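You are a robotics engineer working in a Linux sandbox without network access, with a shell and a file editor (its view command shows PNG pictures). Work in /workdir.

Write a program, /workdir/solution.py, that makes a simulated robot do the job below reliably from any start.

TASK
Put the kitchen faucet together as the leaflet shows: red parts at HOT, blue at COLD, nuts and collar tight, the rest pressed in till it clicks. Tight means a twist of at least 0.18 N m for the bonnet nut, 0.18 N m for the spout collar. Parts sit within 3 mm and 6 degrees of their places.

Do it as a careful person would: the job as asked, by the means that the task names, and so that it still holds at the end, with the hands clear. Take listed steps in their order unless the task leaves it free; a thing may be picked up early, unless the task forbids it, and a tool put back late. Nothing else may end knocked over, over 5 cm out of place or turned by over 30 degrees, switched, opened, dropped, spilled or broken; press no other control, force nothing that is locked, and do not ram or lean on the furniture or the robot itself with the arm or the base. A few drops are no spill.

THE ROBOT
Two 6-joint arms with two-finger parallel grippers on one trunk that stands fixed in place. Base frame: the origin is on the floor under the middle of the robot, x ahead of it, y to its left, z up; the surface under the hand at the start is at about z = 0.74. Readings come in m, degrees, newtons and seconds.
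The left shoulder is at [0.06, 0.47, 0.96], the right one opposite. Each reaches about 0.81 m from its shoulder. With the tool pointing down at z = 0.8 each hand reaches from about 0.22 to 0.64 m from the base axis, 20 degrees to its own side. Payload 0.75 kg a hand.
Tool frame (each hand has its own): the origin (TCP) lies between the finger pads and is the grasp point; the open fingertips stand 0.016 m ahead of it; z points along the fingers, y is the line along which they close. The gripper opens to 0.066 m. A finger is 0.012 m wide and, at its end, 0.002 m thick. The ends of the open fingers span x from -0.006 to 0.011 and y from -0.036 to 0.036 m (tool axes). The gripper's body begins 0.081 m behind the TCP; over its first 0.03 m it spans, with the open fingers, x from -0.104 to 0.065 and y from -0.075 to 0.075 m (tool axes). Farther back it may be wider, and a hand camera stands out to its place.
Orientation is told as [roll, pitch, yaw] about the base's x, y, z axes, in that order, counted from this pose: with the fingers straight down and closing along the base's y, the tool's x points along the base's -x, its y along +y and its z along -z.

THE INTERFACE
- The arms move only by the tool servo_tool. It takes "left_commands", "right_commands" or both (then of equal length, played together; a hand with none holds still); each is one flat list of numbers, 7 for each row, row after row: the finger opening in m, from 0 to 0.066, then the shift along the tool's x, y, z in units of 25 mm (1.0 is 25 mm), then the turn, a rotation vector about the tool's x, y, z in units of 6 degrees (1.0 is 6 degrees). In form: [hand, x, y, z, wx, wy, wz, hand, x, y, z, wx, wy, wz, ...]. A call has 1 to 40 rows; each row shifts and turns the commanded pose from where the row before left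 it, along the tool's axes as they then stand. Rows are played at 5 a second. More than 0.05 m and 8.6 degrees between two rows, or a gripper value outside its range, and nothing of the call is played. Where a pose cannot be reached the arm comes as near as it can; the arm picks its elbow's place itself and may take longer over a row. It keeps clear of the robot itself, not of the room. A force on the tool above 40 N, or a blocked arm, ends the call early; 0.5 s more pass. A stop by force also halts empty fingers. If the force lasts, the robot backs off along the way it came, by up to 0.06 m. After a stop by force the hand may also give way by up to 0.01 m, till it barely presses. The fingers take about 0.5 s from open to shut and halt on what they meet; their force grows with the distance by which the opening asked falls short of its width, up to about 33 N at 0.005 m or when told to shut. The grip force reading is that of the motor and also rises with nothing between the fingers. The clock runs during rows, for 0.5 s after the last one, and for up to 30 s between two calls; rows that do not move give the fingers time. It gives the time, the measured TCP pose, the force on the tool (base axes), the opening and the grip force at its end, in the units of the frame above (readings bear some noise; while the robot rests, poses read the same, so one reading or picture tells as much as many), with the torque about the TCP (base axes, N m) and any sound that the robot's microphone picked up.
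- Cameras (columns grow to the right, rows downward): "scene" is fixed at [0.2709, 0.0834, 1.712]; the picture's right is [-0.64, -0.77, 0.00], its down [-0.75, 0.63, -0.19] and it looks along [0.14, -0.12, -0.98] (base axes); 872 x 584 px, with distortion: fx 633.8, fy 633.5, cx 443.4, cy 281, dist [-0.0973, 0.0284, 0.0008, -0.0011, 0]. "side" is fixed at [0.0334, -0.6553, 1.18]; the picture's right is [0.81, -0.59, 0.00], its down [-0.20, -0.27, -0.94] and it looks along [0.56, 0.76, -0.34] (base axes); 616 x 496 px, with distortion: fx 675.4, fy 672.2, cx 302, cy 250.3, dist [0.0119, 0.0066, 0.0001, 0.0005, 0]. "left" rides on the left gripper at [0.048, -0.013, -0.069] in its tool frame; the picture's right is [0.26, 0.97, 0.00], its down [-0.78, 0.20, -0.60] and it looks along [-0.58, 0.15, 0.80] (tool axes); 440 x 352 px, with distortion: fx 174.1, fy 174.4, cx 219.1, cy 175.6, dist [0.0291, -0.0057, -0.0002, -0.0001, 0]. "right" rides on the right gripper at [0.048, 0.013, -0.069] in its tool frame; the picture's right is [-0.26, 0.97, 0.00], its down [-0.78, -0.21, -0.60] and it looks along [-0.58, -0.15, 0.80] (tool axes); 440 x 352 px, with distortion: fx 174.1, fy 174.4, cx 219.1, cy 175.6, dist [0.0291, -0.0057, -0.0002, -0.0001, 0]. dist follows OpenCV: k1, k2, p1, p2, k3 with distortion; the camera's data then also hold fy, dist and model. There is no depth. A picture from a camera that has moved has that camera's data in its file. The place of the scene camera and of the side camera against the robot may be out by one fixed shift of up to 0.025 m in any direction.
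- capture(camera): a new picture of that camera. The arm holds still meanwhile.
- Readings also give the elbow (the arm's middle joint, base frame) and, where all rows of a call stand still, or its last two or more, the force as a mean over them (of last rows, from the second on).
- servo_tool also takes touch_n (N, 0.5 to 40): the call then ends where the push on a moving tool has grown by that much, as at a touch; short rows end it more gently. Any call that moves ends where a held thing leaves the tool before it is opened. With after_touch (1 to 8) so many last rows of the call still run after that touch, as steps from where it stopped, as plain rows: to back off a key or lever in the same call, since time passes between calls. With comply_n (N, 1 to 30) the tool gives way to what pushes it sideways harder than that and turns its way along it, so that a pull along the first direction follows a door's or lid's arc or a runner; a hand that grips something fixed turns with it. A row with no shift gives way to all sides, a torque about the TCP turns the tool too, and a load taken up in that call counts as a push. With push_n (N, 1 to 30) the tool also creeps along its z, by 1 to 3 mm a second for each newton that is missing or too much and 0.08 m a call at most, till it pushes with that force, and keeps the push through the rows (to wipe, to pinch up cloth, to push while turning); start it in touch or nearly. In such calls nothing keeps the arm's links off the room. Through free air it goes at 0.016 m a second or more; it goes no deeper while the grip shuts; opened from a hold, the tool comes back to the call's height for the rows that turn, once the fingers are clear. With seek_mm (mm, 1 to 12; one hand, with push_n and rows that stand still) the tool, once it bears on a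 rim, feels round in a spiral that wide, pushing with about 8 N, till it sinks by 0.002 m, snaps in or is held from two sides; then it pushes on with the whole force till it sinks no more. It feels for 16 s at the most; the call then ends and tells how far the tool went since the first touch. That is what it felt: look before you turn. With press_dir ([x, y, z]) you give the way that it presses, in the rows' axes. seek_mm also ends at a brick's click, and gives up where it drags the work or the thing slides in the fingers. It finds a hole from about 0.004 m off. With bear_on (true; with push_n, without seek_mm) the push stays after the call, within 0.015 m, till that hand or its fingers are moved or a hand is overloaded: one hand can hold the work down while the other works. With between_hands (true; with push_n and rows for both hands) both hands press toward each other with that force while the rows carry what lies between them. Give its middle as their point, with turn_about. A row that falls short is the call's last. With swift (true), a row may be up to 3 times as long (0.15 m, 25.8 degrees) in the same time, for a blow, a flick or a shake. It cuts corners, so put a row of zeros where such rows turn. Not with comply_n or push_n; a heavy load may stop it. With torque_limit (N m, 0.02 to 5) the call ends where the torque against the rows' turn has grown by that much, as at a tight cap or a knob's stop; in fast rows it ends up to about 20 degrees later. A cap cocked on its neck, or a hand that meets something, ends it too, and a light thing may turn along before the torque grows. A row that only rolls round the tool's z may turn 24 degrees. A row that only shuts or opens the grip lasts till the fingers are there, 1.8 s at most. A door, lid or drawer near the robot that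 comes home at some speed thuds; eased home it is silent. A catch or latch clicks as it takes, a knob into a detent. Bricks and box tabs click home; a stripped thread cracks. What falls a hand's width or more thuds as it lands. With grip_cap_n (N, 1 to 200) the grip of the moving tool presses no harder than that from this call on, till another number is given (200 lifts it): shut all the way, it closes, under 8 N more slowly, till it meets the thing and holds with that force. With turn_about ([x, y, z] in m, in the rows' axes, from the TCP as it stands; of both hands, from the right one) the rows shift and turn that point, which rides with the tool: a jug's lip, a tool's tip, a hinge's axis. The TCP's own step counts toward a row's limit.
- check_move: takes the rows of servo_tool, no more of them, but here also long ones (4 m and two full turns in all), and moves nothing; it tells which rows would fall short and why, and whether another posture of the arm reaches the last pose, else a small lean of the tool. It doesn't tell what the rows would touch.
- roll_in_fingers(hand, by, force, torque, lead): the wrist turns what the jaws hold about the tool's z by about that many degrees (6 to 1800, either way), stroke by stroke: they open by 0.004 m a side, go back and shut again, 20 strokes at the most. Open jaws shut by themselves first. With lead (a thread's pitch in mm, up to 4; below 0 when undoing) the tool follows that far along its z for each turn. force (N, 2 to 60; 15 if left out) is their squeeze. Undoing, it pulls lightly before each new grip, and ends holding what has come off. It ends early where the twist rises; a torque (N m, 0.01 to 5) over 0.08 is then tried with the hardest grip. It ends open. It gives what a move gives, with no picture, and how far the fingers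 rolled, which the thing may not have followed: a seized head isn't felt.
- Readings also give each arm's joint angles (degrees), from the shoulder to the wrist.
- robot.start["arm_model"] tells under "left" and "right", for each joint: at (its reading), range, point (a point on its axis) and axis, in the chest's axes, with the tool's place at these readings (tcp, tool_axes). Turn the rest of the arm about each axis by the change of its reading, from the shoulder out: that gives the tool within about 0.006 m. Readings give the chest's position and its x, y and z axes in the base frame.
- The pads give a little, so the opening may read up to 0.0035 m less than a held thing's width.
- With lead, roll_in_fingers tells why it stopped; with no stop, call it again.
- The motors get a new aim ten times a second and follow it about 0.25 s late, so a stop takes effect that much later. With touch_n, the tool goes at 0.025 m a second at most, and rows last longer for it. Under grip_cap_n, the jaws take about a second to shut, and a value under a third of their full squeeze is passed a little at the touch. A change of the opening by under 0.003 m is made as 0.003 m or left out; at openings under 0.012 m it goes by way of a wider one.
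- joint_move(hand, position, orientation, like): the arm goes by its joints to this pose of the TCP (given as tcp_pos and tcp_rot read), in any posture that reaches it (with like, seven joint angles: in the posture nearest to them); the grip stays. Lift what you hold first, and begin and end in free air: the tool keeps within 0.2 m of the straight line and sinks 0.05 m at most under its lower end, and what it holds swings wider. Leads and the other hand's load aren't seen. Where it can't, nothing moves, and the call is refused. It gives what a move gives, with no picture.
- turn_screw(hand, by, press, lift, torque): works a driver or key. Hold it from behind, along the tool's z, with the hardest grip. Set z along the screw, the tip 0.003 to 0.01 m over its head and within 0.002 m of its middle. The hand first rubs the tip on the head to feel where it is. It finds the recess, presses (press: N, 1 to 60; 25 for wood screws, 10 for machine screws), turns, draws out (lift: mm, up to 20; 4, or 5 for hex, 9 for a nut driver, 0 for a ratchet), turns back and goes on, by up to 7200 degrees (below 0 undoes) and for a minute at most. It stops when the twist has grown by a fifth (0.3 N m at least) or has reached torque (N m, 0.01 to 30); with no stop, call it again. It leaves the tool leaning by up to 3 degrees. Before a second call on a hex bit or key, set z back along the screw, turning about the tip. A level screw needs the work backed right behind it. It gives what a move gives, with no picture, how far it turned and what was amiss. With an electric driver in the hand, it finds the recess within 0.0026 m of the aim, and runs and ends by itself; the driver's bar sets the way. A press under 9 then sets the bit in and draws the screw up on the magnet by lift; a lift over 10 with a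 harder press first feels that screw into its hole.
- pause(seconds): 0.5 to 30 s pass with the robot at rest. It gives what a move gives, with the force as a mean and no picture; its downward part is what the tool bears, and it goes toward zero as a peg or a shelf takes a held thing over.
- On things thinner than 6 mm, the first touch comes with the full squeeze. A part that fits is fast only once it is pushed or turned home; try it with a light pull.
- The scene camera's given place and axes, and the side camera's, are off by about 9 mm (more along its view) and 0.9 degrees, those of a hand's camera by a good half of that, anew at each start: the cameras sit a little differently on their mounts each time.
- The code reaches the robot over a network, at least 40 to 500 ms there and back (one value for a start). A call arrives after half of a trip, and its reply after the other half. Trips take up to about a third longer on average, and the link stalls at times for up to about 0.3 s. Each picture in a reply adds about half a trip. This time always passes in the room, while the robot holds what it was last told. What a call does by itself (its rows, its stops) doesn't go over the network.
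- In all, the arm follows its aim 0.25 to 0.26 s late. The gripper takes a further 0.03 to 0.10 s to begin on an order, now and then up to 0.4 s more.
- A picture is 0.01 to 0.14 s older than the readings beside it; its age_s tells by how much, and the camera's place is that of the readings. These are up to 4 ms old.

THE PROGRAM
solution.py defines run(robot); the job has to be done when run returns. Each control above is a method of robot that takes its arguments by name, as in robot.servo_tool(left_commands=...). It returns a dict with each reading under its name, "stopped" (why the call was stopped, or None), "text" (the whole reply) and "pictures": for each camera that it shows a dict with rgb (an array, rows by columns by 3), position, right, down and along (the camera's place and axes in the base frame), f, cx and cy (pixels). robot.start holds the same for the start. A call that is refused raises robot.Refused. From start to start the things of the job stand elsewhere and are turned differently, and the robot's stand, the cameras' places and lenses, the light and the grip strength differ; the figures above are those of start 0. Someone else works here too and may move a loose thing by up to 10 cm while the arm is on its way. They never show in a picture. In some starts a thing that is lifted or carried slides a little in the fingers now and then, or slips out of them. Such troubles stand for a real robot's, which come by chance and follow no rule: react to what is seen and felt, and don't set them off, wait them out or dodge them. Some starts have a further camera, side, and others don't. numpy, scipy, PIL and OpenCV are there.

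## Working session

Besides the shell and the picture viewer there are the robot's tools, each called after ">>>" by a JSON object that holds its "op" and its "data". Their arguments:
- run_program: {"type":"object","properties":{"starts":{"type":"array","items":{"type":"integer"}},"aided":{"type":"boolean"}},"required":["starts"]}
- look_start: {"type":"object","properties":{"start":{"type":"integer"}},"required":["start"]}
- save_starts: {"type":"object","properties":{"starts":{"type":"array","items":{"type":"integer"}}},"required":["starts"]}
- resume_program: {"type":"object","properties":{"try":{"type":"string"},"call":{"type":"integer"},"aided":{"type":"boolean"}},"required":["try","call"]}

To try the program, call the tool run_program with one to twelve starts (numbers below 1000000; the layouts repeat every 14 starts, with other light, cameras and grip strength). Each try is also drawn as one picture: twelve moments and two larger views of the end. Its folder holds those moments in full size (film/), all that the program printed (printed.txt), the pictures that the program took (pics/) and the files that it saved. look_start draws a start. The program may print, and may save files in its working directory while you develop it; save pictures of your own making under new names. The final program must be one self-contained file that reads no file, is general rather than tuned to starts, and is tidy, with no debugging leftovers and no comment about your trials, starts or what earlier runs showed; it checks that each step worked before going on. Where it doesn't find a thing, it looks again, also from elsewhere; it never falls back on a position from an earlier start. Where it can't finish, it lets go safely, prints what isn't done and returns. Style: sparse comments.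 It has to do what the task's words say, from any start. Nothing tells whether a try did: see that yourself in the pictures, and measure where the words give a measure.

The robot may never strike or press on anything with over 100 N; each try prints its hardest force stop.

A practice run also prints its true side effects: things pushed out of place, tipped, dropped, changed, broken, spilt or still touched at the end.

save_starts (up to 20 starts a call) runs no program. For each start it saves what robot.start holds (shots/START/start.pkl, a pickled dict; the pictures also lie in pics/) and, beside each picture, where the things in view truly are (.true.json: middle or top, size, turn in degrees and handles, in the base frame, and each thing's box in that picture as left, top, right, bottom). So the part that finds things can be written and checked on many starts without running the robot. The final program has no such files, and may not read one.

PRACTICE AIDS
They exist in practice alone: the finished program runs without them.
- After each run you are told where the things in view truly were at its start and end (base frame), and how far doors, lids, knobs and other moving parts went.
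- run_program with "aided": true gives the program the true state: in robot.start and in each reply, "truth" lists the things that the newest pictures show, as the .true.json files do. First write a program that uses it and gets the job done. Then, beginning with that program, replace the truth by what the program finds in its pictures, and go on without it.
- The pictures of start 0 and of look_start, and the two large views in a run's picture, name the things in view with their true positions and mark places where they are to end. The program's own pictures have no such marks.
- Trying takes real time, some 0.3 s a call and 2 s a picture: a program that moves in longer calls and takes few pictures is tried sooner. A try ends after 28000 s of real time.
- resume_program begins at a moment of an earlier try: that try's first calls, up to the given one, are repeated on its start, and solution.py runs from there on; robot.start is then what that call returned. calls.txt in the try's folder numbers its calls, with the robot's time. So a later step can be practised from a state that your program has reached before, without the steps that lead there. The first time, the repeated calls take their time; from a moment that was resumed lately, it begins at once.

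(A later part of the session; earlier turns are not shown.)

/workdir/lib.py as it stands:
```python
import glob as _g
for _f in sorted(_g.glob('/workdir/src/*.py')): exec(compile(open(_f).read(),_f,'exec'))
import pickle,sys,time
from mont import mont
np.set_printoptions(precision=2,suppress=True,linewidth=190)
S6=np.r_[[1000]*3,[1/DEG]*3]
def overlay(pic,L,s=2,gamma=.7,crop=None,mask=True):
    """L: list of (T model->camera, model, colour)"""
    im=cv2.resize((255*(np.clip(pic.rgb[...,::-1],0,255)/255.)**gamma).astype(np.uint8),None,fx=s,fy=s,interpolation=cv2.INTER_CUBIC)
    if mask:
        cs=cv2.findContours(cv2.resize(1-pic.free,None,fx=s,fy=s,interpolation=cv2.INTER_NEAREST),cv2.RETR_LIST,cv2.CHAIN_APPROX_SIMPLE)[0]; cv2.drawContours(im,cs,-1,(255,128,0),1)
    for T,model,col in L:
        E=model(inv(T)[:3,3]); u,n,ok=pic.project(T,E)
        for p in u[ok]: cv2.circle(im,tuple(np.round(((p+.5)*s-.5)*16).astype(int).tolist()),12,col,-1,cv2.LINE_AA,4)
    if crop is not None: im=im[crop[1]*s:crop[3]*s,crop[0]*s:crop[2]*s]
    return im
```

```bash
cd /workdir && ls runs | tail -30; cat o.sh; ls runs/064_start320 runs/064_start320/film; cat runs/064_start320/printed.txt | head -40; cat devjob.py
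```

```text
056_start302
056_start303
056_start304
056_start305
056_start306
056_start307
056_start308
056_start309
056_start310
056_start311
057_start303
057_start305
058_start303
059_start305
060_start303
061_start303
062_start303
063_start303
064_start320
064_start321
064_start322
064_start323
064_start324
064_start325
064_start326
064_start327
064_start328
064_start329
064_start330
064_start331
d=$(ls -d runs/* | tail -1); [ -n "$2" ] && d=runs/$2; echo $d; sed 's/  */ /g; s/\[ /[/g; s/ \]/]/g' $d/out.txt | tail -n +${1:-1} | cut -c1-${W:-260}
runs/064_start320:
calls.txt
film
film.png
pics
printed.txt
solution.py

runs/064_start320/film:
00_0s.png
01_59s.png
02_145s.png
03_254s.png
04_391s.png
05_599s.png
06_895s.png
07_1102s.png
08_1357s.png
09_1783s.png
10_2245s.png
11_2686s.png
bonnet nut: stopped in row 5 (left hand): the held thing left the tool; the commanded pose is now the measured one
spout: stopped in row 9 (left hand): the held thing left the tool; the commanded pose is now the measured one
spout: the blue button isn't in its place
spout: the blue button isn't in its place
spout: the blue button isn't in its place
spout: the blue button isn't in its place
spout: the blue button isn't in its place
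spout: the blue button isn't in its place
spout: the blue button isn't in its place
spout: the blue button isn't in its place
spout: the blue button isn't in its place
spout: given up
Not fitted: spout, cross handle, cross handle, red button, blue button
from dev import *
import json,functools
from PIL import Image
NAMES={'red valve cartridge':RED_CARTRIDGE,'blue valve cartridge':BLUE_CARTRIDGE,'red index button':RED_BUTTON,'blue index button':BLUE_BUTTON,'bonnet nut':NUT,'spout collar':COLLAR,'cross handle':HANDLE,'spout bushing':BUSHING,'spout board':SPOUT_BOARD,'cartridge board':CARTRIDGE_BOARD,'gooseneck spout':SPOUT}
class DevStop(Exception): pass
G=dict(job=None,rb=None,B=None,pics=[],depth=0)
def true_base(arms):
    l,r=[apply(pose(a.errors[:3])@a.base,a.points[1]) for a in arms]; d=l-r
    return upright((l+r)/2*[1,1,0],np.arctan2(d[1],d[0])-np.pi/2)@pose([-.06,0,0])
def f1(x): return '['+' '.join(f'{v:.1f}' for v in np.ravel(x))+']'
def yawof(T): return np.degrees(logm(T[:3,:3])[2])
def tiltof(T): return np.degrees(np.arccos(np.clip(T[2,2],-1,1)))
def tru(shape,p):
    rb=G['rb']; B=G['B'] if G['B'] is not None else true_base(G['job'].arms)
    c=[t for t in rb.truth or [] if NAMES.get(t['name']) is shape]
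    if not c: return ''
    pos=lambda t:apply(B@upright([*t['centre'][:2],t['foot_top_z'][0]],(t['yaw']+90)*DEG),[.0565*(shape is SPOUT),0,0])
    if c[0]['tilt']>20 and len(c)==1: return f"| true centre {f1(apply(B,c[0]['centre'])*1000)} tilt {c[0]['tilt']}"
    t=min(c,key=lambda t:norm(pos(t)-p))
    return f"| true-est {f1((pos(t)-p)*1000)} yaw {t['yaw']+90:.0f} tilt {t['tilt']}"
def log(*a): rb=G['rb']; say(rb.n,f't{rb.time:.0f}',*a)
def state(a): return f"{a.side[0]} F{f1(a.force)} Mz {a.torque[2]:.2f} w {a.width*1000:.1f}"
def partstate(a):
    T=a.tool@a.held; port=min((HOT,MIDDLE,COLD),key=lambda c:norm((T[:3,3]-c)[:2]))+PORT_TOP*UP
    return f"foot{f1((T[:3,3]-port)*1000)} tilt{f1(np.degrees(T[:2,2]))}"+(f" yaw {yawof(T):.1f}" if a.thing.shape.period else '')
def hook(cls,name,after=None,before=None):
    f=getattr(cls,name)
    @functools.wraps(f)
    def g(*a,**k):
        if G['rb'] is None: return f(*a,**k)
        c=before(*a,**k) if before else None
        r=f(*a,**k)
        if after: after(r,c,*a,**k)
        return r
    setattr(cls,name,g)
_read=Arm.read
def read_more(a,reply):
    _read(a,reply); get=lambda n:np.array(reply[f"{a.side}_{n}"],float)
    a.squeeze=float(get("gripper_force")); a.force=a.base[:3,:3]@get("mean force" if f"{a.side}_mean force" in reply else "force"); a.reply=reply
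Arm.read=read_more
def note(pic,L):
    if G['pics']: G['pics'][-1]['L']+=L
def a_look(pic,c,a): G['pics'].append(dict(n=G['rb'].n,side=a.side,T=pic.T,eye=a.eye,w=a.width,L=[],tag='',q=a.q,held=a.held if a.thing else None)); 
hook(Arm,'look',a_look)
def a_reg(ok,T0,a,pic,model=None):
    P=next(P for P in G['pics'][::-1] if P['q'] is pic.q or (P['q']==pic.q).all()); P['T']=pic.T; P['ok']=ok; G['reg']='reg'+(f1((untwist(inv(T0)@pic.T)*S6)[:3]) if ok else '-')
hook(Arm,'register',a_reg,lambda a,pic,model=None:pic.T)
def shname(s): return next(k for k,v in SHAPES.items() if v is s)
def mark(tag,*L):
    P=G['pics'][-1]; P['tag']=tag; P['L']+=[(shname(s),T) for s,T in L]
_fu=fit_upright
def b_loc(job,a,th,wide=False): G['fits']=[]; return th.T
def a_loc(d,T0,job,a,th,wide=False):
    f=min(G["fits"],key=lambda f:norm((f.T@th.stance.rest-th.T)[:3,3])); mark('locate',(th.shape,th.T))
    log('  locate',G['reg'],f'q {f.quality:.2f} s {f.support:.0f} alt',f1([10*g.quality for g in G['fits'] if norm(g.T-f.T)>.004 and g.quality>.25]),'d',f1((untwist(inv(T0)@th.T)*S6)[[0,1,5]]),tru(th.shape,th.p))
import lib
def fit_upright_logged(*a):
    f=_fu(*a); G.setdefault('fits',[]).append(f); return f
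lib.__dict__['fit_upright']=fit_upright_logged
hook(Job,'locate',a_loc,b_loc)
def a_insp(f,h0,job,a,w=None):
    T=a.tool@a.held; f=G['last_fit']
    for P in G['pics'][-1-bool(w):]: P['tag']='inspect'; P['L'].append((shname(BARE_SPOUT if a.thing.shape is SPOUT else a.thing.shape),T))
    log('  inspect'+'-SLID'*bool(norm((inv(G['g0'])@a.gripped)[:2,2:])>1e-6),G['reg'],f'q {f.quality:.2f} s {f.support:.0f} d',f1((np.r_[apply(a.held,RECIPES[a.thing.shape].grip*UP)-apply(h0,RECIPES[a.thing.shape].grip*UP),logm(a.held[:3,:3]@h0[:3,:3].T)])*S6),f'w {a.width*1000:.1f}',partstate(a),tru(a.thing.shape,T[:3,3]))
hook(Job,'inspect',a_insp,lambda job,a,w=None:(G.__setitem__('g0',a.gripped),a.held)[1])
hook(Arm,'seek',lambda r,c,a:log('   SEEK',str(G['rb'].log[-2][-1]['stopped'])[30:70],state(a),partstate(a),a.sounds))
def a_find(path,t0,rm):
    if len(rm.nodes)>2 or not path: log('  way',rm.arm.side[0],len(path),'rows',len(rm.nodes),'nodes',len(rm.edges),'edges',f'{time.process_time()-t0:.1f}s','toll',f'{rm.toll(path).max():.1f}' if path else '-')
hook(Roadmap,'find',a_find,lambda rm:time.process_time())
_search=search
def search_logged(*a,**k):
    G['last_fit']=f=_search(*a,**k); return f
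lib.__dict__['search']=search_logged
def a_check(r,c,job,a,th,port): mark('check',(th.shape,th.T)); log('  CHECK',th.shape.name,G['reg'],f'rise {(r if r is not None else np.nan)*1000:.1f} q {G["last_fit"].quality:.2f} yaw {yawof(th.T):.1f}',tru(th.shape,port+UP*(PORT_TOP+RECIPES[th.shape].home)))
hook(Job,'check',a_check)
def b_pick(job,a,th,g):
    T=th.T@g; log(' pick',a.side,th.shape.name,f1(th.p*1000),f'az {np.degrees(np.arctan2(-T[1,1]*0-T[0,1],T[1,1])):.0f} lean {np.degrees(np.arccos(-T[2,2])):.0f} strain {job.room.strain(a,[T],gripper_points(RECIPES[th.shape].opening),th):.1f}')
hook(Job,'pick',None,b_pick)
hook(Arm,'jump',None,lambda a,q:log('   STOP',str(a.reply['stopped'])[:110],a.reply.get('heard') or '') if a.reply.get('stopped') and 'sank' not in str(a.reply['stopped']) else None)
hook(Job,'set_down',lambda r,c,job,a,s,st:log(' set down'),lambda job,a,s,st:log(' set_down',f1(s*1000),'tilt',round(st.tilt/DEG)))
hook(Job,'berth',lambda r,c,*a,**k:G.__setitem__('berth',r))
hook(Job,'strokes',lambda r,c,*a:log('  strokes',r[0].side,np.degrees(r[1]).round(),np.degrees(r[2][[0,-1]]).round()))
lib.__dict__['print']=lambda *a:log('TROUBLE',*[str(x)[:200] for x in a]) if G['rb'] else print(*a)
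def a_follow(r,c,a,path,load=None,tip=None,**k):
    if load is not None and a.thing and norm((a.tool@a.held)[:2,3]*[1,0])<.01 and abs((a.tool@a.held)[1,3])<.12: log(f'   push {norm(a.load):.0f}',state(a),partstate(a),a.reply.get('heard') or '')
    elif load is not None and not a.thing and a.opening==0: G.setdefault('mz',[]).append(f"{a.torque[2]*100:.0f}"+(a.reply.get('heard') or '')); G['last']=state(a)
    elif G.get('mz'): log('   stroke',' '.join(G.pop('mz')),G['last'])
    elif a.reply.get('heard'): log('   heard',a.reply['heard'])
hook(Arm,'follow',a_follow)
hook(Arm,'follow',lambda r,c,a,path,load=None,tip=None,**k:G.setdefault('moves',[]).append(dict(n=G['rb'].n,side=a.side,q0=c[0],aim0=c[1],goal=path[-1],prev=path[-2] if len(path)>1 else c[0],rows=len(path),aim=a.aim,q=a.q,rub=a.rub,heft=a.heft(a.q),load=load is not None,held=a.thing.shape.name if a.thing else '',w=a.width)),lambda a,*x,**k:(a.q,a.aim))
hook(Arm,'grip',lambda r,c,a,o,**k:log('  grip',state(a),a.squeeze,a.reply.get('heard') or '') if o==0 and k.get('grip_cap_n')==200 else None)
def a_stock(r,c,room,pics):
    job=G['job']; rb=G['rb']
    log('stock',len(pics),'pics:',', '.join(f"{t.shape.name} {f1(t.p*1000)}"+(f" TILT {tiltof(t.T):.0f}" if t.toppled else '') for t in room.things if t.state!=FITTED))
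    if G['B'] is not None and rb.truth:
        seen={(t['name'],tuple(t['centre'][:2])):t for l in rb.log[-36:] for t in l[-1].get('truth') or []}
        log('TRUTH',', '.join(f"{t['name']} {f1(apply(G['B'],t['centre'])*1000)} t{t['tilt']}" for t in seen.values() if t['name'] in NAMES))
        G['stocks']=G.get('stocks',0)+1
        if G['stocks']>G.get('most',8): G['stocks']=0; raise DevStop('dev: enough surveys')
    if G['B'] is None and rb.truth:
        B=true_base(job.arms); seen={(t['name'],tuple(t['centre'][:2])):t for l in rb.log[-40:] for t in l[-1].get('truth') or []}; P=[];Q=[]
        for t in seen.values():
            sh=NAMES.get(t['name'])
            for th in room.things:
                if th.shape is sh and isinstance(sh,Part) and sh is not SPOUT and norm((apply(B,t['centre'])-th.p)[:2])<.02: P.append(t['centre'][:2]); Q.append(th.p[:2])
        P,Q=np.array(P),np.array(Q); z=lambda X:(X-X.mean(0))@[1,1j]; ang=np.angle((z(Q)*z(P).conj()).sum()); R=expm(UP*ang); G['B']=pose(np.r_[Q.mean(0),0]-R@np.r_[P.mean(0),0],R); log('B',f1(G['B'][:3,3]*1000),np.degrees(ang).round(1))
hook(Room,'take_stock',a_stock)
def save(name):
    job=G['job']; rb=G['rb']
    P(open(f'ck_{name}.pkl','wb')).dump((rb.n,[{k:v for k,v in a.__dict__.items() if k!='robot'} for a in job.arms],dict(room=job.room,done=job.done,B=G['B'],rest={k:v for k,v in job.__dict__.items() if k not in('arms','room','done','arm','faults','robot')})))
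def b_build(job,shape,port): G['stocks']=0; save(job.done); log('STEP',job.done,shape.name,f'cpu {time.process_time():.0f}')
def load(path,rb):
    arms,ex=restore(path,rb); job=Job.__new__(Job); job.__dict__.update(ex.get('rest',{})); job.arm=None; job.robot=rb; job.arms,job.room,job.done=arms,ex['room'],ex['done']; G['B']=ex['B']
    job.faults=(Trouble,getattr(rb,'Refused',Trouble)); job.__dict__.setdefault('surveys',1); job.room.__dict__.setdefault('missed',[]); job.room.__dict__.setdefault('bare',0*CELLS)
    for a in arms:
        a.__dict__.setdefault('failures',[])
        if isinstance(a.sightings,list): a.sightings={tuple(q):(s,w) for q,s,w in a.sightings}
    for t in job.room.things: t.__dict__.setdefault('state',FITTED if t.__dict__.get('fitted') else LOOSE); t.__dict__.setdefault('home',False); t.__dict__.setdefault('doubtful',False); t.__dict__.setdefault('stance',t.shape); t.__dict__.setdefault('toppled',False); t.__dict__.setdefault('pinch',None)
    return job
def final():
    rb=G['rb']
    if not rb.truth: return
    T={}
    for c in('scene','left','right'):
        for t in rb.capture(camera=c).get('truth') or []: T[t['name'],tuple(t['centre'])]=t
    rb.truth=list(T.values()); bad=[]
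    for sh,port in STEPS:
        s=tru(sh,port+UP*(PORT_TOP+RECIPES[sh].home)); say('FINAL',sh.name,s)
def dump():
    pickle.dump(G.pop('moves',[]),open('moves.pkl','wb')); pickle.dump(G['pics'],open('pics.pkl','wb')); pickle.dump([(n,name,{a:b for a,b in k.items() if not a.endswith('commands')},r) for n,name,k,r in G['rb'].log],open('log.pkl','wb'))
def driver(ck=None,upto=len(STEPS),only=None,prep=None,most=8):
    G['most']=most
    def run(robot):
        rb=Proxy(robot); LOG[0]=None; G.update(rb=rb,B=None,pics=[]); t0=time.process_time()
        try:
            if ck:
                job=G['job']=load(ck,rb)
                for a in job.arms: a.read(robot.start) if a.side+'_tcp_pos' in robot.start else None
            else:
                job=G['job']=Job(rb); job.begin()
            try:
                for i in range(job.done,upto):
                    if prep: prep(job,i)
                    if only is None or i in only: b_build(job,*STEPS[i]); job.persist(STEPS[i][0].name,job.build,*STEPS[i])
                    job.done+=1
                save(job.done)
            except (Trouble,robot.Refused,DevStop) as t: log('GAVE UP',t); print('GAVE UP',t)
            job.leave(); final(); log('END done',job.done,f'cpu {time.process_time()-t0:.0f}'); print('done',job.done)
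        except Exception: say(traceback.format_exc()); print(traceback.format_exc()[-500:])
        finally: dump()
    return run
def picture(run,d):
    f=d['file']; j=json.load(open(f+'.json')); j=j.get('camera',j); j['rgb']=np.array(Image.open(f+'.png').convert('RGB')); p=Picture(j); p.T=d['T']
    for h in gripper_hulls(d['w']): p.cover(apply(inv(d['eye']),h))
    return p

def pictures(run):
    import glob
    D=pickle.load(open(f'/workdir/runs/{run}/pics.pkl','rb'))
    F=sorted((f[:-5] for f in glob.glob(f'/workdir/runs/{run}/pics/*.json') if f.endswith(('left.json','right.json')) and not os.path.basename(f).startswith('000')),key=lambda f:int(os.path.basename(f).split('_')[0]))
    if not glob.glob(f'/workdir/runs/{run}/pics/000*'): F=next(F[k:] for k in (0,1,2) if all(f.endswith(d['side']) for d,f in zip(D,F[k:])))
    for d,f in zip(D,F): d['file']=f; assert f.endswith(d['side']),(d['n'],f)
    return D

def shift(job,shape,spot,k=0):
    th=[t for t in job.room.things if t.shape is shape and t.state==LOOSE][k]; spot=np.array([*spot,TABLE])
    s,arm,grasp=job.plan(th,spot,shape); log('DEV shift',shape.name,s)
    if arm and job.pick(arm,th,grasp): job.set_down(arm,spot,shape)
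hook(Job,'tamp',lambda r,c,job,th,port:log('  tamped',r),lambda job,th,port:log(' TAMP'))
hook(Descent,'push',lambda r,c,d,z,force=0:None if d.arm.thing else log(f'   tamp {force}',state(d.arm),f'level {d.level*1000:.1f}',d.arm.sounds))
hook(Job,'overhead',lambda r,c,job:(G.setdefault('scenes',[]).append((G['rb'].n,r.T if r else None)),None if r else log('  no overhead')))
def a_exam(r,c,job,th):
    for P in G['pics'][c:]: P['tag']='examine'; P['L'].append((shname(th.stance),th.T@inv(th.stance.rest)))
    log('  EXAMINE',th.shape.name,len(G['pics'])-c,'views -> stance',round(th.stance.tilt/DEG),'tilt',round(tiltof(th.T)),f1(th.p*1000),tru(th.shape,th.p))
hook(Job,'examine',a_exam,lambda job,th:len(G['pics']))

def revive(ck,shape,prep=None,upto=len(STEPS)):
    """Goes on from a moment of an unaided try, with the calibration of an aided one."""
    def p(job,i):
        if not G.get('revived'):
            G['revived']=1
            for a in job.arms: a.opening=0 if prep is held_spout and a.side=="right" else a.width if a.width>.01 else .04; a.jump(a.q)
            if shape: next(t for t in job.room.things if t.shape is shape and t.state==LOOSE).state=LOST
            if prep: prep(job)
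    G['revived']=0
    return driver(ck,upto,prep=p,most=4)

def seated_handle(job):
    a=job.arms[1]; th=next(t for t in job.room.things if t.shape is HANDLE and t.state==LOOSE); r=RECIPES[HANDLE]
    th.lay(upright(COLD+(PORT_TOP+r.rest)*UP),HANDLE); th.state,th.home=SEATED,False; job.arm=a
    a.held=inv(backed(a.tool,-.03))@th.T
def by_start(cases):
    def run(robot):
        p=np.array(robot.start['pictures']['scene']['position']) if 'scene' in robot.start.get('pictures',{}) else None
        key=open('/workdir/case.txt').read().split()
        open('/workdir/case.txt','w').write(' '.join(key[1:]))
        cases[key[0]]()(robot)
    return run

_servo=Arm.servo
def servo_drop(a,numbers,**o):
    n=len(numbers)//7
    if a.thing is None or G.get('fuse') is None or o: return _servo(a,numbers,**o)
    if G['fuse']>=n-1: G['fuse']-=n-1; return _servo(a,numbers,**o)
    k,G['fuse']=G['fuse'],None; rows=np.reshape(numbers,(-1,7))[:k+3].copy(); rows[k:,0]=min(a.width+.006,OPEN)
    rows=np.r_[rows,[[rows[-1,0],0,0,0,0,0,0]]*2]
    _servo(a,rows.ravel().tolist()); r=dict(_servo(a,[0.]*21)); r['stopped']='dev drop'; a.reply=r
    G['dropped']=f1((a.tool@a.held)[:3,3]*1000); G['arming']=None; G['dropcall']=G['rb'].n; return r
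Arm.servo=servo_drop
_pick=Job.pick
def pick_drop(job,a,th,g):
    if G.get('arming') is th.shape: G['fuse']=G['fuse0']
    try: return _pick(job,a,th,g)
    finally:
        if G.get('dropped'): G['arming']=None
Job.pick=pick_drop
_back=Job.back_out
def back_save(job,a):
    _back(job,a)
    if G.get('dropcall') and a is job.arms[1]: G.pop('dropcall'); save(f'd{job.done}'); log('SAVED',f'ck_d{job.done}.pkl call',G['rb'].n)
Job.back_out=back_save
def carry(job,shape,port):
    for arm in job.arms:
        if arm.thing and (arm.thing.shape is not shape or arm.thing.toppled or arm.thing.pinch): job.put_aside(arm)
    arm=next((a for a in job.arms if a.thing),None) or job.fetch(shape,port); r=RECIPES[shape]
    strain,yaw=job.berth(arm,arm.thing,inv(arm.held),r.seat(port))
    if strain==np.inf: job.put_aside(arm); raise Trouble('askew')
    if G.get('dropped'): job.inspect(arm); T=arm.tool@arm.held; log('HELD',tru(shape,T[:3,3]),'est tilt',round(tiltof(T)))
    else: job.travel(arm,Descent(arm,upright(port+PORT_TOP*UP,yaw)).at(r.hover+.018)); G['fuse']=None
    job.put_aside(arm)
def where(shape):
    out=set()
    for l in G['rb'].log[G['mark']:G['mark']+45]:
        for t in l[-1].get('truth') or []:
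            if NAMES.get(t['name']) is shape: out.add(f"{f1(np.round(apply(G['B'],t['centre'])*1000))}t{t['tilt']}".replace('.0',''))
    return ' '.join(sorted(out)[:3])
def dropper(steps=(0,1,2,3,4,7,9,10),ck=None,span=(6,30),real=False,seed=0):
    def run(robot):
        rb=Proxy(robot); LOG[0]=None; G.update(rb=rb,B=None,pics=[],most=4,dropped=None,arming=None,fuse=None)
        rnd=np.random.default_rng(seed+int(abs(np.sum(robot.start['left_joint angles']))*1000))
        try:
            if ck:
                job=G['job']=load(ck,rb)
                for a in job.arms: a.read(robot.start) if a.side+'_tcp_pos' in robot.start else None
            else: job=G['job']=Job(rb); job.begin()
            for j,i in enumerate(steps):
                shape,port=STEPS[i]; job.done=i; t0=rb.time; G['stocks']=0; log('STEP',i,shape.name)
                G.update(arming=shape,fuse0=int(rnd.integers(*span)),dropped=None,fuse=None)
                if ck and j==0: G.update(arming=None,dropped='(before)')
                troubles=[]; n0=len(rb.log)
                try: job.persist(shape.name,job.build if real else lambda *a:carry(job,*a),shape,port); res='OK'
                except (Trouble,robot.Refused,DevStop) as t: res='FAIL '+str(t)[:40]
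                G['mark']=next((k+3 for k in range(n0,len(rb.log)) if rb.log[k][2].get('left_commands',rb.log[k][2].get('right_commands'))==[0.]*21 and k>n0+12),n0)
                line=f"{i} {shape.name} fuse {G['fuse0']} at {G['dropped']} -> {res} {rb.time-t0:.0f}s"; log('RESULT',line); print(line)
                if res!='OK':
                    if real: break
                    G.update(arming=None,fuse=None); job.leave()
                    for t in job.room.things:
                        if t.shape is shape and t.state==LOST: t.state=LOOSE
                    if sum(t.shape is shape for t in job.room.things)<STOCK[shape]: STOCK[shape]-=1
            job.leave(); log('END')
        except Exception: say(traceback.format_exc()); print(traceback.format_exc()[-500:])
        finally: dump(); STOCK.update(STOCK0)
    return run
STOCK0=dict(STOCK)
def held_spout(job):
    a=job.arms[1]; th=next(t for t in job.room.things if t.shape is SPOUT); a.opening=0
    a.thing,th.state=th,HELD; a.held=a.gripped=pickle.load(open('/workdir/H303.pkl','rb'))
    next(t for t in job.room.things if t.shape is BLUE_BUTTON).T=upright([-.167,.021,TABLE])
    a.move(raised(a.tool,.053),.008,load=0); job.inspect(a)
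    if G.get('aside'): job.put_aside(a); log('PUT BACK',tru(SPOUT,th.p))
```

```bash
cd /workdir && cat src/b_vision.py src/c_models.py
```

```text
# ---------------------------------------------------------------- edge fitting

ANY, RED, BLUE, BRASS, GREY, DARK, WHITE = range(7)
HUES = np.array([[0, 0, 0], [1, -.7, -.3], [-.8, 0, .8], [.45, .45, -.9], [-.8, 0, .8],
                 [-.33, -.33, -.33], [.33, .33, .33]])


class Picture:
    def __init__(self, data):
        self.rgb = cv2.GaussianBlur(data["rgb"].astype(np.float32), (0, 0), .6)
        self.f = np.array([data["f"], data.get("fy", data["f"])])
        self.centre = np.array([data["cx"], data["cy"]])
        self.dist = np.array(data.get("dist", np.zeros(5)))
        self.T = pose(data["position"], nearest_rotation([data[k] for k in ("right", "down", "along")]))
        self.free = np.ones(self.rgb.shape[:2], np.uint8)

    def slopes(self, blur):
        """Gradients of the tint and of the brightness, along the columns and the rows."""
        known = self.__dict__.setdefault("known", {})
        if blur not in known:
            image = cv2.GaussianBlur(self.rgb, (0, 0), blur)
            light = image.mean(2, keepdims=True) + 10
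            known[blur] = [cv2.Sobel(np.dstack([image / light, np.log(light)]), cv2.CV_32F, *d) / 8 for d in ((1, 0), (0, 1))]
        return known[blur]

    def pixels(self, X):
        n = np.clip(X[..., :2] / np.maximum(X[..., 2:], 1e-4), -1.9, 1.9)
        x, y, k = n[..., 0], n[..., 1], self.dist
        r = x * x + y * y
        g = 1 + r * (k[0] + r * k[1])
        return np.stack([x * g + 2 * k[2] * x * y + k[3] * (r + 2 * x * x),
                         y * g + 2 * k[3] * x * y + k[2] * (r + 2 * y * y)], -1) * self.f + self.centre

    def shows(self, X, u):
        h, w = self.free.shape
        i, j = np.round(u[..., 1]).astype(int), np.round(u[..., 0]).astype(int)
        inside = (X[..., 2] > .008) & (i > 1) & (j > 1) & (i < h - 2) & (j < w - 2)
        return inside & (self.free[np.clip(i, 0, h - 1), np.clip(j, 0, w - 1)] > 0)

    def sees(self, P):
        """Tells which points in the outer frame it shows from near enough."""
        X = apply(inv(self.T), P)
        return self.shows(X, self.pixels(X)) & (norm(X, axis=-1) < .5)

    def sample(self, u, image=None):
        u = u.astype(np.float32)
        return cv2.remap(self.rgb if image is None else image, u[..., 0], u[..., 1],
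                         cv2.INTER_LINEAR, borderMode=cv2.BORDER_REPLICATE)

    def cover(self, X, margin=3):
        """Marks the hull of points in the camera's frame as hidden."""
        hull = cv2.convexHull(np.round(self.pixels(X)).astype(np.int32))
        cv2.fillConvexPoly(self.free, hull, 0)
        cv2.polylines(self.free, [hull], True, 0, 2 * margin)

    def project(self, T, edges):
        """Pixels, outward normals and visibility of edge points."""
        P, tangent, outward, _ = edges
        X = apply(T, P)
        u = self.pixels(X)
        t, o = (self.pixels(apply(T, P + 1e-4 * d)) - u for d in (tangent, outward))
        n = np.c_[t[:, 1], -t[:, 0]] / (norm(t, axis=1)[:, None] + 1e-12)
        return u, n * np.where((n * o).sum(1) < 0, -1, 1)[:, None], self.shows(X, u)

    def probe(self, u, n, kind, reach):
        """Offset along each normal to the likeliest edge, and its weight."""
        s = np.arange(-reach - 1, reach + 1.01, .5)
        side = np.c_[-n[:, 1], n[:, 0]]
        line = sum(self.sample(u[:, None] + n[:, None] * s[:, None] + a * side[:, None]) for a in (-1, 0, 1)) / 3
        light = line.mean(2)
        step = (line[:, :-2] - line[:, 2:]) / (light.mean(1)[:, None, None] + 15)
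        tint = line / (light[..., None] + 10)
        along = lambda g: np.maximum(np.einsum("nsc,nc->ns", g, HUES[kind]), 0)
        e = np.where(np.isin(kind, (RED, BLUE, DARK, WHITE))[:, None], along(step), norm(step, axis=2) / 1.7)
        if reach > 2.5:
            e = np.where(((kind > ANY) & (kind < DARK))[:, None], along(tint[:, :-2] - tint[:, 2:]), e)
        peak = (e[:, 1:-1] >= e[:, :-2]) & (e[:, 1:-1] > e[:, 2:])
        score = peak * np.sqrt(e[:, 1:-1]) * np.exp(-(s[2:-2] / reach) ** 2)
        i, j = np.arange(len(u)), score.argmax(1) + 1
        a, b, c = e[i, j - 1], e[i, j], e[i, j + 1]
        offset = s[j + 1] + .5 * np.clip(.5 * (a - c) / np.minimum(a - 2 * b + c, -1e-9), -.5, .5)
        return offset, (score.max(1) > 0) * b ** 2 / (b ** 2 + .05 ** 2)


class Fit:
    """Fits a model's edges to views, given as pairs of a picture and its camera's pose.

    T is the model's pose and cov how far it may be off, in its own frame."""

    def __init__(self, views, model, T, cov, reaches=(4, 3, 2, 1.5, 1.5)):
        x, prior = np.zeros(6), inv(cov)
        self.T, self.info, self.quality, self.support = T, np.zeros((6, 6)), 0., 0.
        for reach in reaches:
            found = [self.match(pic, inv(camera) @ T, x, model, reach) for pic, camera in views]
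            found = [f for f in found if f]
            if not found:
                return
            misses = lambda x: np.concatenate([f[0](x) for f in found])
            weight = np.concatenate([f[1] for f in found])
            r, sigma, step = misses(x), max(.3, reach / 4), np.zeros(6)
            J = np.stack([(misses(x + e * 1e-5) - r) / 1e-5 for e in np.eye(6)], 1)
            for power in (1, 1, 2, 2):
                w = weight / (1 + ((r + J @ step) / sigma) ** 2) ** power / (2 * sigma) ** 2
                H = J.T @ (J * w[:, None])
                step = -solve(H + prior, J.T @ (w * r) + prior @ x)
            x = x + step
        hits = weight * (abs(misses(x)) < .8)
        self.T, self.info, self.quality, self.support = T @ twist(x), H, hits.mean(), hits.sum()

    @property
    def score(self):
        return self.quality * self.support

    @staticmethod
    def match(pic, T, x, model, reach):
        edges = model(inv(T @ twist(x))[:3, 3])
        u, n, ok = pic.project(T @ twist(x), edges)
        if ok.sum() < 8:
            return None
        P, u, n = edges[0][ok], u[ok], n[ok]
        offset, weight = pic.probe(u, n, edges[3][ok], reach)
        target = u + n * offset[:, None]
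        return lambda x: ((pic.pixels(apply(T @ twist(x), P)) - target) * n).sum(1), weight


def evidence(pic, T, model, moves, blur, most):
    """Edge evidence for a model at T in the camera's frame after each of the moves."""
    edges = model(inv(T)[:3, 3])
    edges = [e[::len(e) // most + 1] for e in edges]
    n, kind = pic.project(T, edges)[1], edges[3]
    tinted = (kind > ANY) & (kind < DARK)
    mix = np.c_[HUES[kind] * tinted[:, None], np.where(kind == DARK, -.5, .5) * ~tinted]
    scores = []
    for chunk in np.array_split(T @ moves, len(moves) // 2000 + 1):
        X = (edges[0] @ chunk[:, :3, :3].transpose(0, 2, 1) + chunk[:, None, :3, 3]).astype(np.float32)
        u = pic.pixels(X)
        gx, gy = (np.einsum("mnc,nc->mn", pic.sample(u, slope), mix) for slope in pic.slopes(blur))
        across, along = -gx * n[:, 0] - gy * n[:, 1], abs(gx * n[:, 1] - gy * n[:, 0])
        across, along = np.where(kind == ANY, abs(across) / 2, across), np.where(kind == ANY, along / 2, along / 4)
        gain = np.sqrt(np.clip(across, 0, .1)) - np.sqrt(np.minimum(along, .1)) - .01
        scores.append((gain * pic.shows(X, u)).mean(1))
    return np.concatenate(scores)


def peaks(poses, scores, count, apart):
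    """The best of the poses, each some way off the others."""
    scores = scores.copy()
    for _ in range(min(count, len(scores))):
        best = poses[scores.argmax()]
        yield best
        scores[(abs(poses - best)[:, :3] / [20 * apart, 20 * apart, 20 * apart, apart]).max((1, 2)) < 1] = -np.inf


def search(views, model, T, cov, moves, tries=3, blur=1., reaches=(3, 2, 1.5, 1.5), most=400):
    """The best fit among the most promising of the moves."""
    scores = sum(evidence(pic, inv(camera) @ T, model, moves, blur, most) for pic, camera in views)
    fits = [Fit(views, model, T @ move, cov, reaches) for move in peaks(moves, scores, tries, 3 * MM)]
    return max(fits, key=lambda f: f.score)


def scan(pics, model, low, high, z, yaws, count):
    """Likely poses of an upright model in a rectangle, by all the pictures that show it."""
    poses, scores, tile = [], [], .064
    shifts = lattice(*[np.arange(-.03, .031, .004)] * 2, [0], [0])
    for x, y in itertools.product(*(np.arange(a + tile / 2, b + tile / 2, tile) for a, b in zip(low, high))):
        near = [pic for pic in pics if pic.sees(shifts[::51, :3, 3] + [x, y, z]).any()]
        for yaw in yaws if near else []:
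            T, moves = upright([x, y, z], yaw), upright([0, 0, 0], -yaw) @ shifts @ upright([0, 0, 0], yaw)
            poses.append(T @ moves)
            total = sum(evidence(pic, inv(pic.T) @ T, model, moves, 1.5, 48) for pic in near)
            scores.append(total / np.sqrt(len(near) + 1))
    return list(peaks(np.concatenate(poses), np.concatenate(scores), count, .02)) if poses else []


def lattice(*ranges):
    """All moves by x, y, z and yaw from four lists."""
    x, y, z, a = (g.ravel() for g in np.meshgrid(*ranges))
    moves = np.tile(np.eye(4), (len(x), 1, 1))
    moves[:, :3, 3] = np.c_[x, y, z]
    moves[:, :2, :2] = np.c_[np.cos(a), -np.sin(a), np.sin(a), np.cos(a)].reshape(-1, 2, 2)
    return moves


def span(half, step):
    n = int(round(half / step))
    return np.arange(-n, n + 1) * step


# A model maps the eye's place to its visible edges: points, tangents, outward directions, kinds.

def segment(a, b, outward, kind, step=2 * MM):
    a, b = np.array(a, float), np.array(b, float)
    n = max(1, int(norm(b - a) / step + .437))
    P = a + (b - a) * (np.arange(n)[:, None] + .5) / n
    return P, np.tile((b - a) / norm(b - a), (n, 1)), np.tile(outward, (n, 1)), np.full(n, kind)


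def ring(centre, r, kind, n=32):
    a = np.arange(n) * 2 * np.pi / n
    out = np.c_[np.cos(a), np.sin(a), 0 * a]
    return centre + r * out, np.cross(UP, out), out, np.full(n, kind)


def flanks(centre, r, z0, z1, eye, kind):
    d = eye[:2] - centre[:2]
    if norm(d) < 1.1 * r:
        return []
    outs = [heading(bearing(d) + s * np.arccos(r / norm(d))) for s in (1, -1)]
    return [segment(centre + r * o + z0 * UP, centre + r * o + z1 * UP, o, kind) for o in outs]


def joined(pieces):
    return [np.concatenate(x) for x in zip(*pieces)]


def placed(T, edges):
    return apply(T, edges[0]), edges[1] @ T[:3, :3].T, edges[2] @ T[:3, :3].T, edges[3]


def behind_cylinder(P, eye, centre, r, z0, z1):
    d, q = eye - P + 1e-9, P - centre
    a, b, c = (d[:, :2] ** 2).sum(1), (q * d)[:, :2].sum(1), (q[:, :2] ** 2).sum(1) - r * r
    root = np.sqrt(np.maximum(b * b - a * c, 0))
    ends = np.sort((np.array([z0, z1]) - q[:, 2:]) / d[:, 2:])
    return np.minimum(np.minimum((root - b) / a, ends[:, 1]), 1) > np.maximum(np.maximum(-(root + b) / a, ends[:, 0]), 0)


def behind_box(P, eye, low, high):
    a, b = ((np.array(c) - P) / (eye - P + 1e-9) for c in (low, high))
    return np.minimum(np.maximum(a, b).min(-1), 1) > np.maximum(np.minimum(a, b).max(-1), 0)


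# ---------------------------------------------------------------- shapes

TABLE, SLAB, DECK, PORT_TOP = .74, .7908, .8098, .835
SLAB_BOX, DECK_BOX = (np.array([(-x, -y, 0), (x, y, z)]) for x, y, z in ((.0643, .159, SLAB), (.031, .135, DECK)))
TUNNEL = (-1, -.11, 0), (1, .11, SLAB - .021)  # the slab stands on two runners
BENCH, SHELF = ((-.27, -.35), (.12, .34)), np.array([.03, .36])
HOT, MIDDLE, COLD = (np.array([0, y, 0.]) for y in (.1016, 0, -.1016))
PORTS = [(HOT, 13.95 * MM, 10.13 * MM), (MIDDLE, 15.45 * MM, 12.2 * MM), (COLD, 13.95 * MM, 10.13 * MM)]


def rectangle(x0, x1, y0, y1, z):
    corners = np.array([(x0, y0, z), (x1, y0, z), (x1, y1, z), (x0, y1, z)])
    for a, b in zip(corners, np.roll(corners, 1, 0)):
        yield a, b, (a + b) / 2 - corners.mean(0)


def faucet_body(eye):
    pieces = []
    for a, b, out in rectangle(*SLAB_BOX.T[:2].ravel(), SLAB):
        drop = .02 * UP * ((eye - a) @ out > 0)
        pieces.append(segment(a - drop, b - drop, out / 20 - drop, GREY, 5 * MM))
    for s, kind in ((1, RED), (-1, BLUE)):
        pieces += [segment(*side, kind, 2.5 * MM) for side in rectangle(-.05875, -.03673, s * .0766, s * .1266, SLAB)]
    for centre, outer, bore in PORTS:
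        top = centre + PORT_TOP * UP
        rim = ring(top, outer, BRASS)
        rim[3][rim[2] @ (eye - top) > outer] = ANY
        pieces += [rim, ring(top, bore, ANY)] + flanks(centre, outer, DECK + .003, PORT_TOP - .002, eye, BRASS)
    edges = joined(pieces)
    hidden = behind_box(edges[0], eye, DECK_BOX[0] + SLAB * UP, DECK_BOX[1] + MM * UP)
    for centre, outer, _ in PORTS:
        hidden |= behind_cylinder(edges[0], eye, centre, outer - .4 * MM, SLAB, PORT_TOP - .4 * MM)
    return [e[~hidden] for e in edges]


def finger_section(width, side, back):
    """Corners of a finger's cross-section, so many mm behind its tip."""
    front, rear = 8.33 + .2 * back, -1.5 - .359 * back
    inner, outer = (side * (width / 2 / MM + y) for y in (.101 * back, 1.71 + .448 * back))
    return np.c_[[front, front, rear, rear], [inner, outer, outer, inner], np.full(4, 15.8 - back)] * MM


def fingers(width):
    def model(eye):
        pieces = []
        for side in (1, -1):
            tip, near, far = (finger_section(width, side, back) for back in (0, 22, 45))
            faces = side * np.cross(near - tip, np.roll(tip, -1, 0) - tip)
            faces /= norm(faces, axis=1)[:, None]
            seen = ((eye - tip) * faces).sum(1) > 0
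            for i in range(4):
                if seen[i] != seen[i - 1]:
                    pieces.append(segment(tip[i], (near if i in (1, 2) else far)[i], faces[i] + faces[i - 1], DARK, 1.5 * MM))
                if seen[i]:
                    pieces.append(segment(tip[i], tip[(i + 1) % 4], UP, DARK))
        return joined(pieces)
    return model


def gripper_hulls(width):
    for side in (1, -1):
        yield np.r_[finger_section(width, side, 0), finger_section(width, side, 72)]
        yield np.array([(x, side * (width / 2 + y), z) for x in (-.03, .021)
                        for y, z in ((.008, -.036), (.026, -.036), (.036, -.05), (.036, -.075), (.01, -.075))])
    yield np.array(list(itertools.product((-.1, .0), (-.075, .075), (-.069, -.072))))


def grid(low, high, step):
    return np.array(list(itertools.product(*(np.linspace(a, b, int((b - a) / step) + 2) for a, b in zip(low, high)))))


GRIPPER_BODY = np.concatenate([grid(*box) for box in (
    ((-30, -76, -105), (26, 76, -80), 14), ((-116, -26, -137), (-60, 26, -96), 14), ((-60, -16, -135), (-30, 16, -105), 17),
    ((26, -27, -92), (66, 27, -62), 14), ((-35, -35, -230), (35, 35, -105), 24))]) * MM


def gripper_points(width):
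    blades = [finger_section(width, side, back) for side in (1, -1) for back in (0, 4, 9, 15, 22, 30, 40, 50)]
    knuckle = grid((-.03, width / 2 + .008, -.075), (.021, width / 2 + .032, -.042), .018)
    return np.concatenate([GRIPPER_BODY, knuckle, knuckle * [1, -1, 1], *blades, *((b + np.roll(b, 1, 0)) / 2 for b in blades)])


def outside(excess):
    """Signed distance from a box, given how far a point exceeds it along each axis."""
    return norm(np.maximum(excess, 0), axis=-1) + np.minimum(excess.max(-1), 0)


def box_distance(P, low, high):
    return outside(np.maximum(np.array(low) - P, P - high))


def cylinder_distance(P, r, z0, z1):
    return outside(np.c_[norm(P[:, :2], axis=1) - r, np.maximum(z0 - P[:, 2], P[:, 2] - z1)])


NEAR, ROUND, FAR = 1, 0, -1


class Part:
    """A round part, in mm from its foot: solids (radius, from, to), rims (radius, height, kind, side),
    walls and coloured bands (radius, from, to, kind), and the bore's radius at the foot and at the top."""

    period, tilt, rest = 0., 0., np.eye(4)

    def __init__(self, name, solids, rims, walls=(), bands=(), bores=()):
        self.name, self.solids, self.bores = name, np.array(solids) * MM, np.array(bores) * MM
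        self.rims = [(r * MM, z * MM, kind, side) for r, z, kind, side in rims]
        self.walls, self.bands = ([(r * MM, z0 * MM, z1 * MM, kind) for r, z0, z1, kind in each] for each in (walls, bands))
        self.radius, _, self.height = self.solids.max(0)
        self.points = np.concatenate(self.hulls())

    def pieces(self, eye):
        for r, z, kind, side in self.rims:
            rim = ring(z * UP, r, kind, 16 + 2 * int(r / MM))
            yield [e[side * (rim[2] @ eye - r) >= 0] for e in rim]
        for r, z0, z1, kind in self.walls:
            yield from flanks(np.zeros(3), r, z0, z1, eye, kind)
        yield from self.limbs(eye)

    def limbs(self, eye):
        return []

    def stripes(self, eye):
        for r, z0, z1, kind in self.bands:
            for z, end in ((z0, -UP), (z1, UP)):
                P, tangent, out, kinds = ring(z * UP, r, kind, 48)
                yield [e[out @ eye > r] for e in (P, tangent, np.tile(end, (48, 1)), kinds)]

    def hides(self, P, eye):
        cores = self.solids + np.array([-.5, .3, -1.5]) * MM
        return np.any([behind_cylinder(P, eye, np.zeros(3), *core) for core in cores], 0)

    def hulls(self):
        return [np.r_[ring(z0 * UP, r, 0, 12)[0], ring(z1 * UP, r, 0, 12)[0]] for r, z0, z1 in self.solids]

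    def distance(self, P):
        return np.min([cylinder_distance(P, *solid) for solid in self.solids], 0)

    def __call__(self, eye):
        edges = joined(self.pieces(eye))
        seen = ~self.hides(edges[0], eye)
        return [e[seen] for e in edges]


class Handle(Part):
    """A cross handle, whose balls and spokes show edges of some kind at some radii."""

    period = np.pi / 2
    balls = [23.8 * MM * heading(a) + 22 * MM * UP for a in np.arange(4) * np.pi / 2]

    def __init__(self, ball, spoke, kind):
        super().__init__("cross handle", [(14.3, 0, 2), (11, 2, 32.1)], [(11, 32.1, GREY, ROUND), (4.5, 31.3, ANY, ROUND)])
        self.ball, self.spoke, self.kind = ball * MM, spoke * MM, kind

    def limbs(self, eye):
        for ball in self.balls:
            out = ball * [1, 1, 0] / norm(ball[:2])
            across = np.cross(out, eye - ball) / norm(np.cross(out, eye - ball))
            for side in (across, -across):
                end = ball + self.spoke * side
                yield segment(end - .012 * out, end - .005 * out, side, self.kind, 1.5 * MM)
            along = np.cross(eye - ball, across) / norm(eye - ball)
            a = np.radians(np.arange(-120, 121, 24))[:, None]
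            rim = np.cos(a) * along + np.sin(a) * across
            yield ball + self.ball * rim, np.cos(a) * across - np.sin(a) * along, rim, np.full(len(a), self.kind)

    def hulls(self):
        cube = np.array(list(itertools.product((-.005, .005), repeat=3)))
        return super().hulls() + [np.r_[ball + cube, ball * [0, 0, 1] + cube] for ball in self.balls]

    def distance(self, P):
        return np.minimum(super().distance(P), cylinder_distance(P, .029, .017, .027))


class Spout(Part):
    """The gooseneck, with its outlet toward -x."""

    period, tube, seal, bend, shoulder, outlet = 2 * np.pi, .0089, .0203, .055, .1515, np.array([-.11, 0, 0])

    def __init__(self, name, lowest):
        a = np.linspace(0, np.pi, 50)[:, None]
        rise = np.arange(lowest, self.shoulder, .003)[:, None]
        self.line = np.r_[rise * UP, self.bend * (np.cos(a) - 1) * [1, 0, 0] + (self.shoulder + self.bend * np.sin(a)) * UP,
                          self.outlet + np.arange(.148, .131, -.003)[:, None] * UP]
        super().__init__(name, [(8.9, 0, 217)], [])

    def pieces(self, eye):
        along = np.gradient(self.line, axis=0)
        along /= norm(along, axis=1)[:, None]
        toward = eye - self.line
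        toward -= along * (toward * along).sum(1)[:, None]
        far = norm(toward, axis=1)[:, None]
        k = np.minimum(self.tube / far, .9)
        for side in (1, -1):
            out = (side * np.cross(along, toward) * np.sqrt(1 - k * k) + k * toward) / far
            yield self.line + self.tube * out, along, out, np.full(len(out), ANY)
        yield from flanks(self.outlet, .0108, .114, .129, eye, ANY)

    def slip(self, pic, T):
        """How far up from a pose, in the camera's frame, the upper O-ring puts the spout, or None if that isn't seen."""
        z = np.arange(-.03, .05, .0005)
        near = np.array([heading(bearing(inv(T)[:3, 3]) + a) for a in span(.6, .3)])
        X = apply(T, self.tube * near[:, None] + z[:, None] * UP)
        u = pic.pixels(X)
        shown, light = pic.shows(X, u)[2], np.log(pic.sample(u).mean((0, 2)) + 10)
        step = (np.roll(light, -2) - np.roll(light, 2)) * shown
        edges = z[2:-2][(step > np.maximum(np.roll(step, -1), .3))[2:-2] & (step >= np.roll(step, 1))[2:-2]]
        return edges.max() - self.seal if len(edges) else None

    def hides(self, P, eye):
        return np.zeros(len(P), bool)

    def hulls(self):
        line = np.r_[np.zeros((1, 3)), self.line[::5], [self.outlet + .122 * UP]]
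        ball = np.r_[np.eye(3), -np.eye(3)] * .011
        return [np.r_[a + ball, b + ball] for a, b in zip(line, line[1:])]

    def distance(self, P):
        x, z = P[:, 0] + self.bend, P[:, 2] - self.shoulder
        legs = np.minimum(np.hypot(x - self.bend, np.maximum(-P[:, 2], 0)),
                          np.hypot(x + self.bend, np.maximum(.122 - P[:, 2], 0)))
        return np.hypot(np.where(z > 0, np.hypot(x, z) - self.bend, legs), P[:, 1]) - .011


class Stance:
    """A way in which a part can lie on the table. Rest is its pose over the place where it lies."""

    def __init__(self, shape, kinds, tilt, spin=0):
        self.shape, self.kinds, self.height = shape, kinds, shape.height
        self.tilt, self.period = tilt * DEG, 2 * np.pi if tilt % 180 else shape.period
        R = expm([0, self.tilt, 0]) @ expm(UP * spin * DEG * bool(shape.period))
        x, _, z = R @ shape.points.T
        self.rest = pose([-(x.min() + x.max()) / 2, 0, -z.min()], R)

    def __call__(self, eye):
        eye, pieces = apply(inv(self.rest), eye), []
        for (r, z0, z1), kind in zip(self.shape.solids, self.kinds):
            pieces += flanks(np.zeros(3), r, z0, z1, eye, kind)
            for z, end in ((z0, -UP), (z1, UP)):
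                P, tangent, out, kinds = ring(z * UP, r, kind, 16 + 2 * int(r / MM))
                pieces.append([e[(out @ eye > r) | ((eye - z * UP) @ end > 0)] for e in (P, tangent, out + end, kinds)])
        ends = zip(self.shape.bores, (0, self.shape.height), (-UP, UP))
        pieces += [ring(z * UP, r, ANY, 16 + 2 * int(r / MM)) for r, z, end in ends if (eye - z * UP) @ end > 0]
        edges = joined([*pieces, *self.shape.limbs(eye)])
        edges[3][self.shape.hides(edges[0], 2 * edges[0] - eye)] = ANY
        edges = joined([edges, *self.shape.stripes(eye)])
        seen = ~self.shape.hides(edges[0], eye)
        return placed(self.rest, [e[seen] for e in edges])


class Board:
    """A wooden block that parts come in."""

    period, tilt, rest = 2 * np.pi, 0., np.eye(4)

    def __init__(self, name, x, y, z):
        self.name, self.box = name, np.array([(-x, -y, 0), (x, y, z)]) * MM

    def distance(self, P):
        return box_distance(P, *self.box)

    def __call__(self, eye):
        return joined(segment(*side, ANY, 5 * MM) for side in rectangle(*self.box.T[:2].ravel(), self.box[1, 2]))


def cartridge(name, colour):
    return Part(name, [(10, 0, 25), (12.45, 25, 28), (8.2, 28, 40), (3.9, 40, 56)],
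                [(3.25, 56, ANY, ROUND), (8, 38.4, colour, FAR), (8.2, 28, colour, NEAR), (3.9, 40, ANY, NEAR),
                 (12.45, 28, ANY, ROUND), (12.45, 25, ANY, NEAR)],
                [(3.9, 41, 55, ANY), (8.2, 29, 38, colour), (10, 15, 24, ANY)],
                [(10, 4, 7, colour), (10, 17, 20, colour), (8.2, 28.3, 39.7, colour)])


def button(name, colour):
    return Part(name, [(3.5, 0, 5), (9.1, 5, 14)], [(9, 14, colour, FAR), (9, 5, colour, NEAR)], [(9.1, 6, 13, colour)])


RED_CARTRIDGE, BLUE_CARTRIDGE = cartridge("red cartridge", RED), cartridge("blue cartridge", BLUE)
RED_BUTTON, BLUE_BUTTON = button("red button", RED), button("blue button", BLUE)
NUT = Part("bonnet nut", [(17, 16, 18.2), (18.9, 0, 16)],
           [(17, 18.2, ANY, ROUND), (8.55, 16.8, ANY, ROUND), (18.9, 1.2, BRASS, NEAR)],
           [(18.9, 2, 15, BRASS)], bores=(14.4, 8.55))
COLLAR = Part("spout collar", [(18.5, 23, 25.1), (20.4, 0, 23)], [(18.45, 25.1, GREY, ROUND), (9.72, 23.95, ANY, ROUND)],
              bores=(15.9, 9.72))
HANDLE, RAISED_HANDLE = Handle(4.8, 2.8, GREY), Handle(5.9, 3.9, ANY)  # near the table, the chrome's outline mirrors the wood
BUSHING = Part("spout bushing", [(12, 0, 20), (13.6, 20, 29)],
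               [(13.5, 29, WHITE, FAR), (13.3, 29, ANY, NEAR), (9.1, 29, DARK, ROUND), (13.6, 20, ANY, NEAR)],
               [(13.6, 21, 28, ANY)])
SPOUT, BARE_SPOUT = Spout("spout", .05), Spout("spout", .003)
SPOUT_BOARD, CARTRIDGE_BOARD = Board("spout board", 95, 36, 44), Board("cartridge board", 102, 40, 18)

# How many there are of each shape, the holes in the boards that parts come in, and where to look first for the others.
STOCK = {CARTRIDGE_BOARD: 1, SPOUT_BOARD: 1, SPOUT: 1, NUT: 2, COLLAR: 1, HANDLE: 2,
         BUSHING: 1, RED_CARTRIDGE: 1, BLUE_CARTRIDGE: 1, RED_BUTTON: 1, BLUE_BUTTON: 1}
HOLES = {SPOUT: (SPOUT_BOARD, (.075, .018, .002)), BUSHING: (SPOUT_BOARD, (-.076, -.016, .024)),
         RED_CARTRIDGE: (CARTRIDGE_BOARD, (-.072, 0, .004)), BLUE_CARTRIDGE: (CARTRIDGE_BOARD, (-.017, 0, .004)),
         RED_BUTTON: (CARTRIDGE_BOARD, (.033, 0, .013)), BLUE_BUTTON: (CARTRIDGE_BOARD, (.078, 0, .013))}
ZONES = {CARTRIDGE_BOARD: ((-.2, .15), (.11, .34)), SPOUT_BOARD: ((-.14, -.33), (.11, -.14)), HANDLE: ((-.27, -.35), (-.04, .34))}
# A part's stances on level ground, some more for when it leans on something, and the tilts from which it drops nearer to upright.
STANCES = {shape: [Stance(shape, kinds, tilt) for tilt in tilts] for shape, kinds, tilts in (
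    (BUSHING, (GREY, GREY), (0, 85, 180)), (NUT, (BRASS, BRASS), (0, 90, 180)), (COLLAR, (GREY, GREY), (0, 90, 180)),
    (RED_CARTRIDGE, (ANY, ANY, RED, ANY), (0, 84)), (BLUE_CARTRIDGE, (ANY, ANY, BLUE, ANY), (0, 84)),
    (RED_BUTTON, (RED, RED), (0, 41, 90, 180)), (BLUE_BUTTON, (BLUE, BLUE), (0, 41, 90, 180)))}
STANCES[HANDLE] = [HANDLE] + [Stance(HANDLE, (GREY, GREY), *angles) for angles in ((45, 11), (45, -11), (56, 45), (180, 0))]
LEANINGS = {shape: [Stance(shape, stances[1].kinds, tilt, spin) for tilt in (30, 60, 120, 150)
                    for spin in (0, 45)[:1 + (shape is HANDLE)]] for shape, stances in STANCES.items()}
BRINKS = {shape: [Stance(shape, (), tilt, 45 * (tilt > 45)) for tilt in tilts] for shape, tilts in (
    (BUSHING, (16, 115)), (NUT, (25, 102)), (COLLAR, (22, 106)), (HANDLE, (18, 92)),
    (RED_CARTRIDGE, (8,)), (BLUE_CARTRIDGE, (8,)), (RED_BUTTON, (110,)), (BLUE_BUTTON, (110,)))}
# How a part's colour differs from the wood's, if not by being bluer.
TINTS = {RED_CARTRIDGE: (1, -1, 0), RED_BUTTON: (1, -1, 0), NUT: (0, 1, -1), BUSHING: (-.7, .3, 1)}
```

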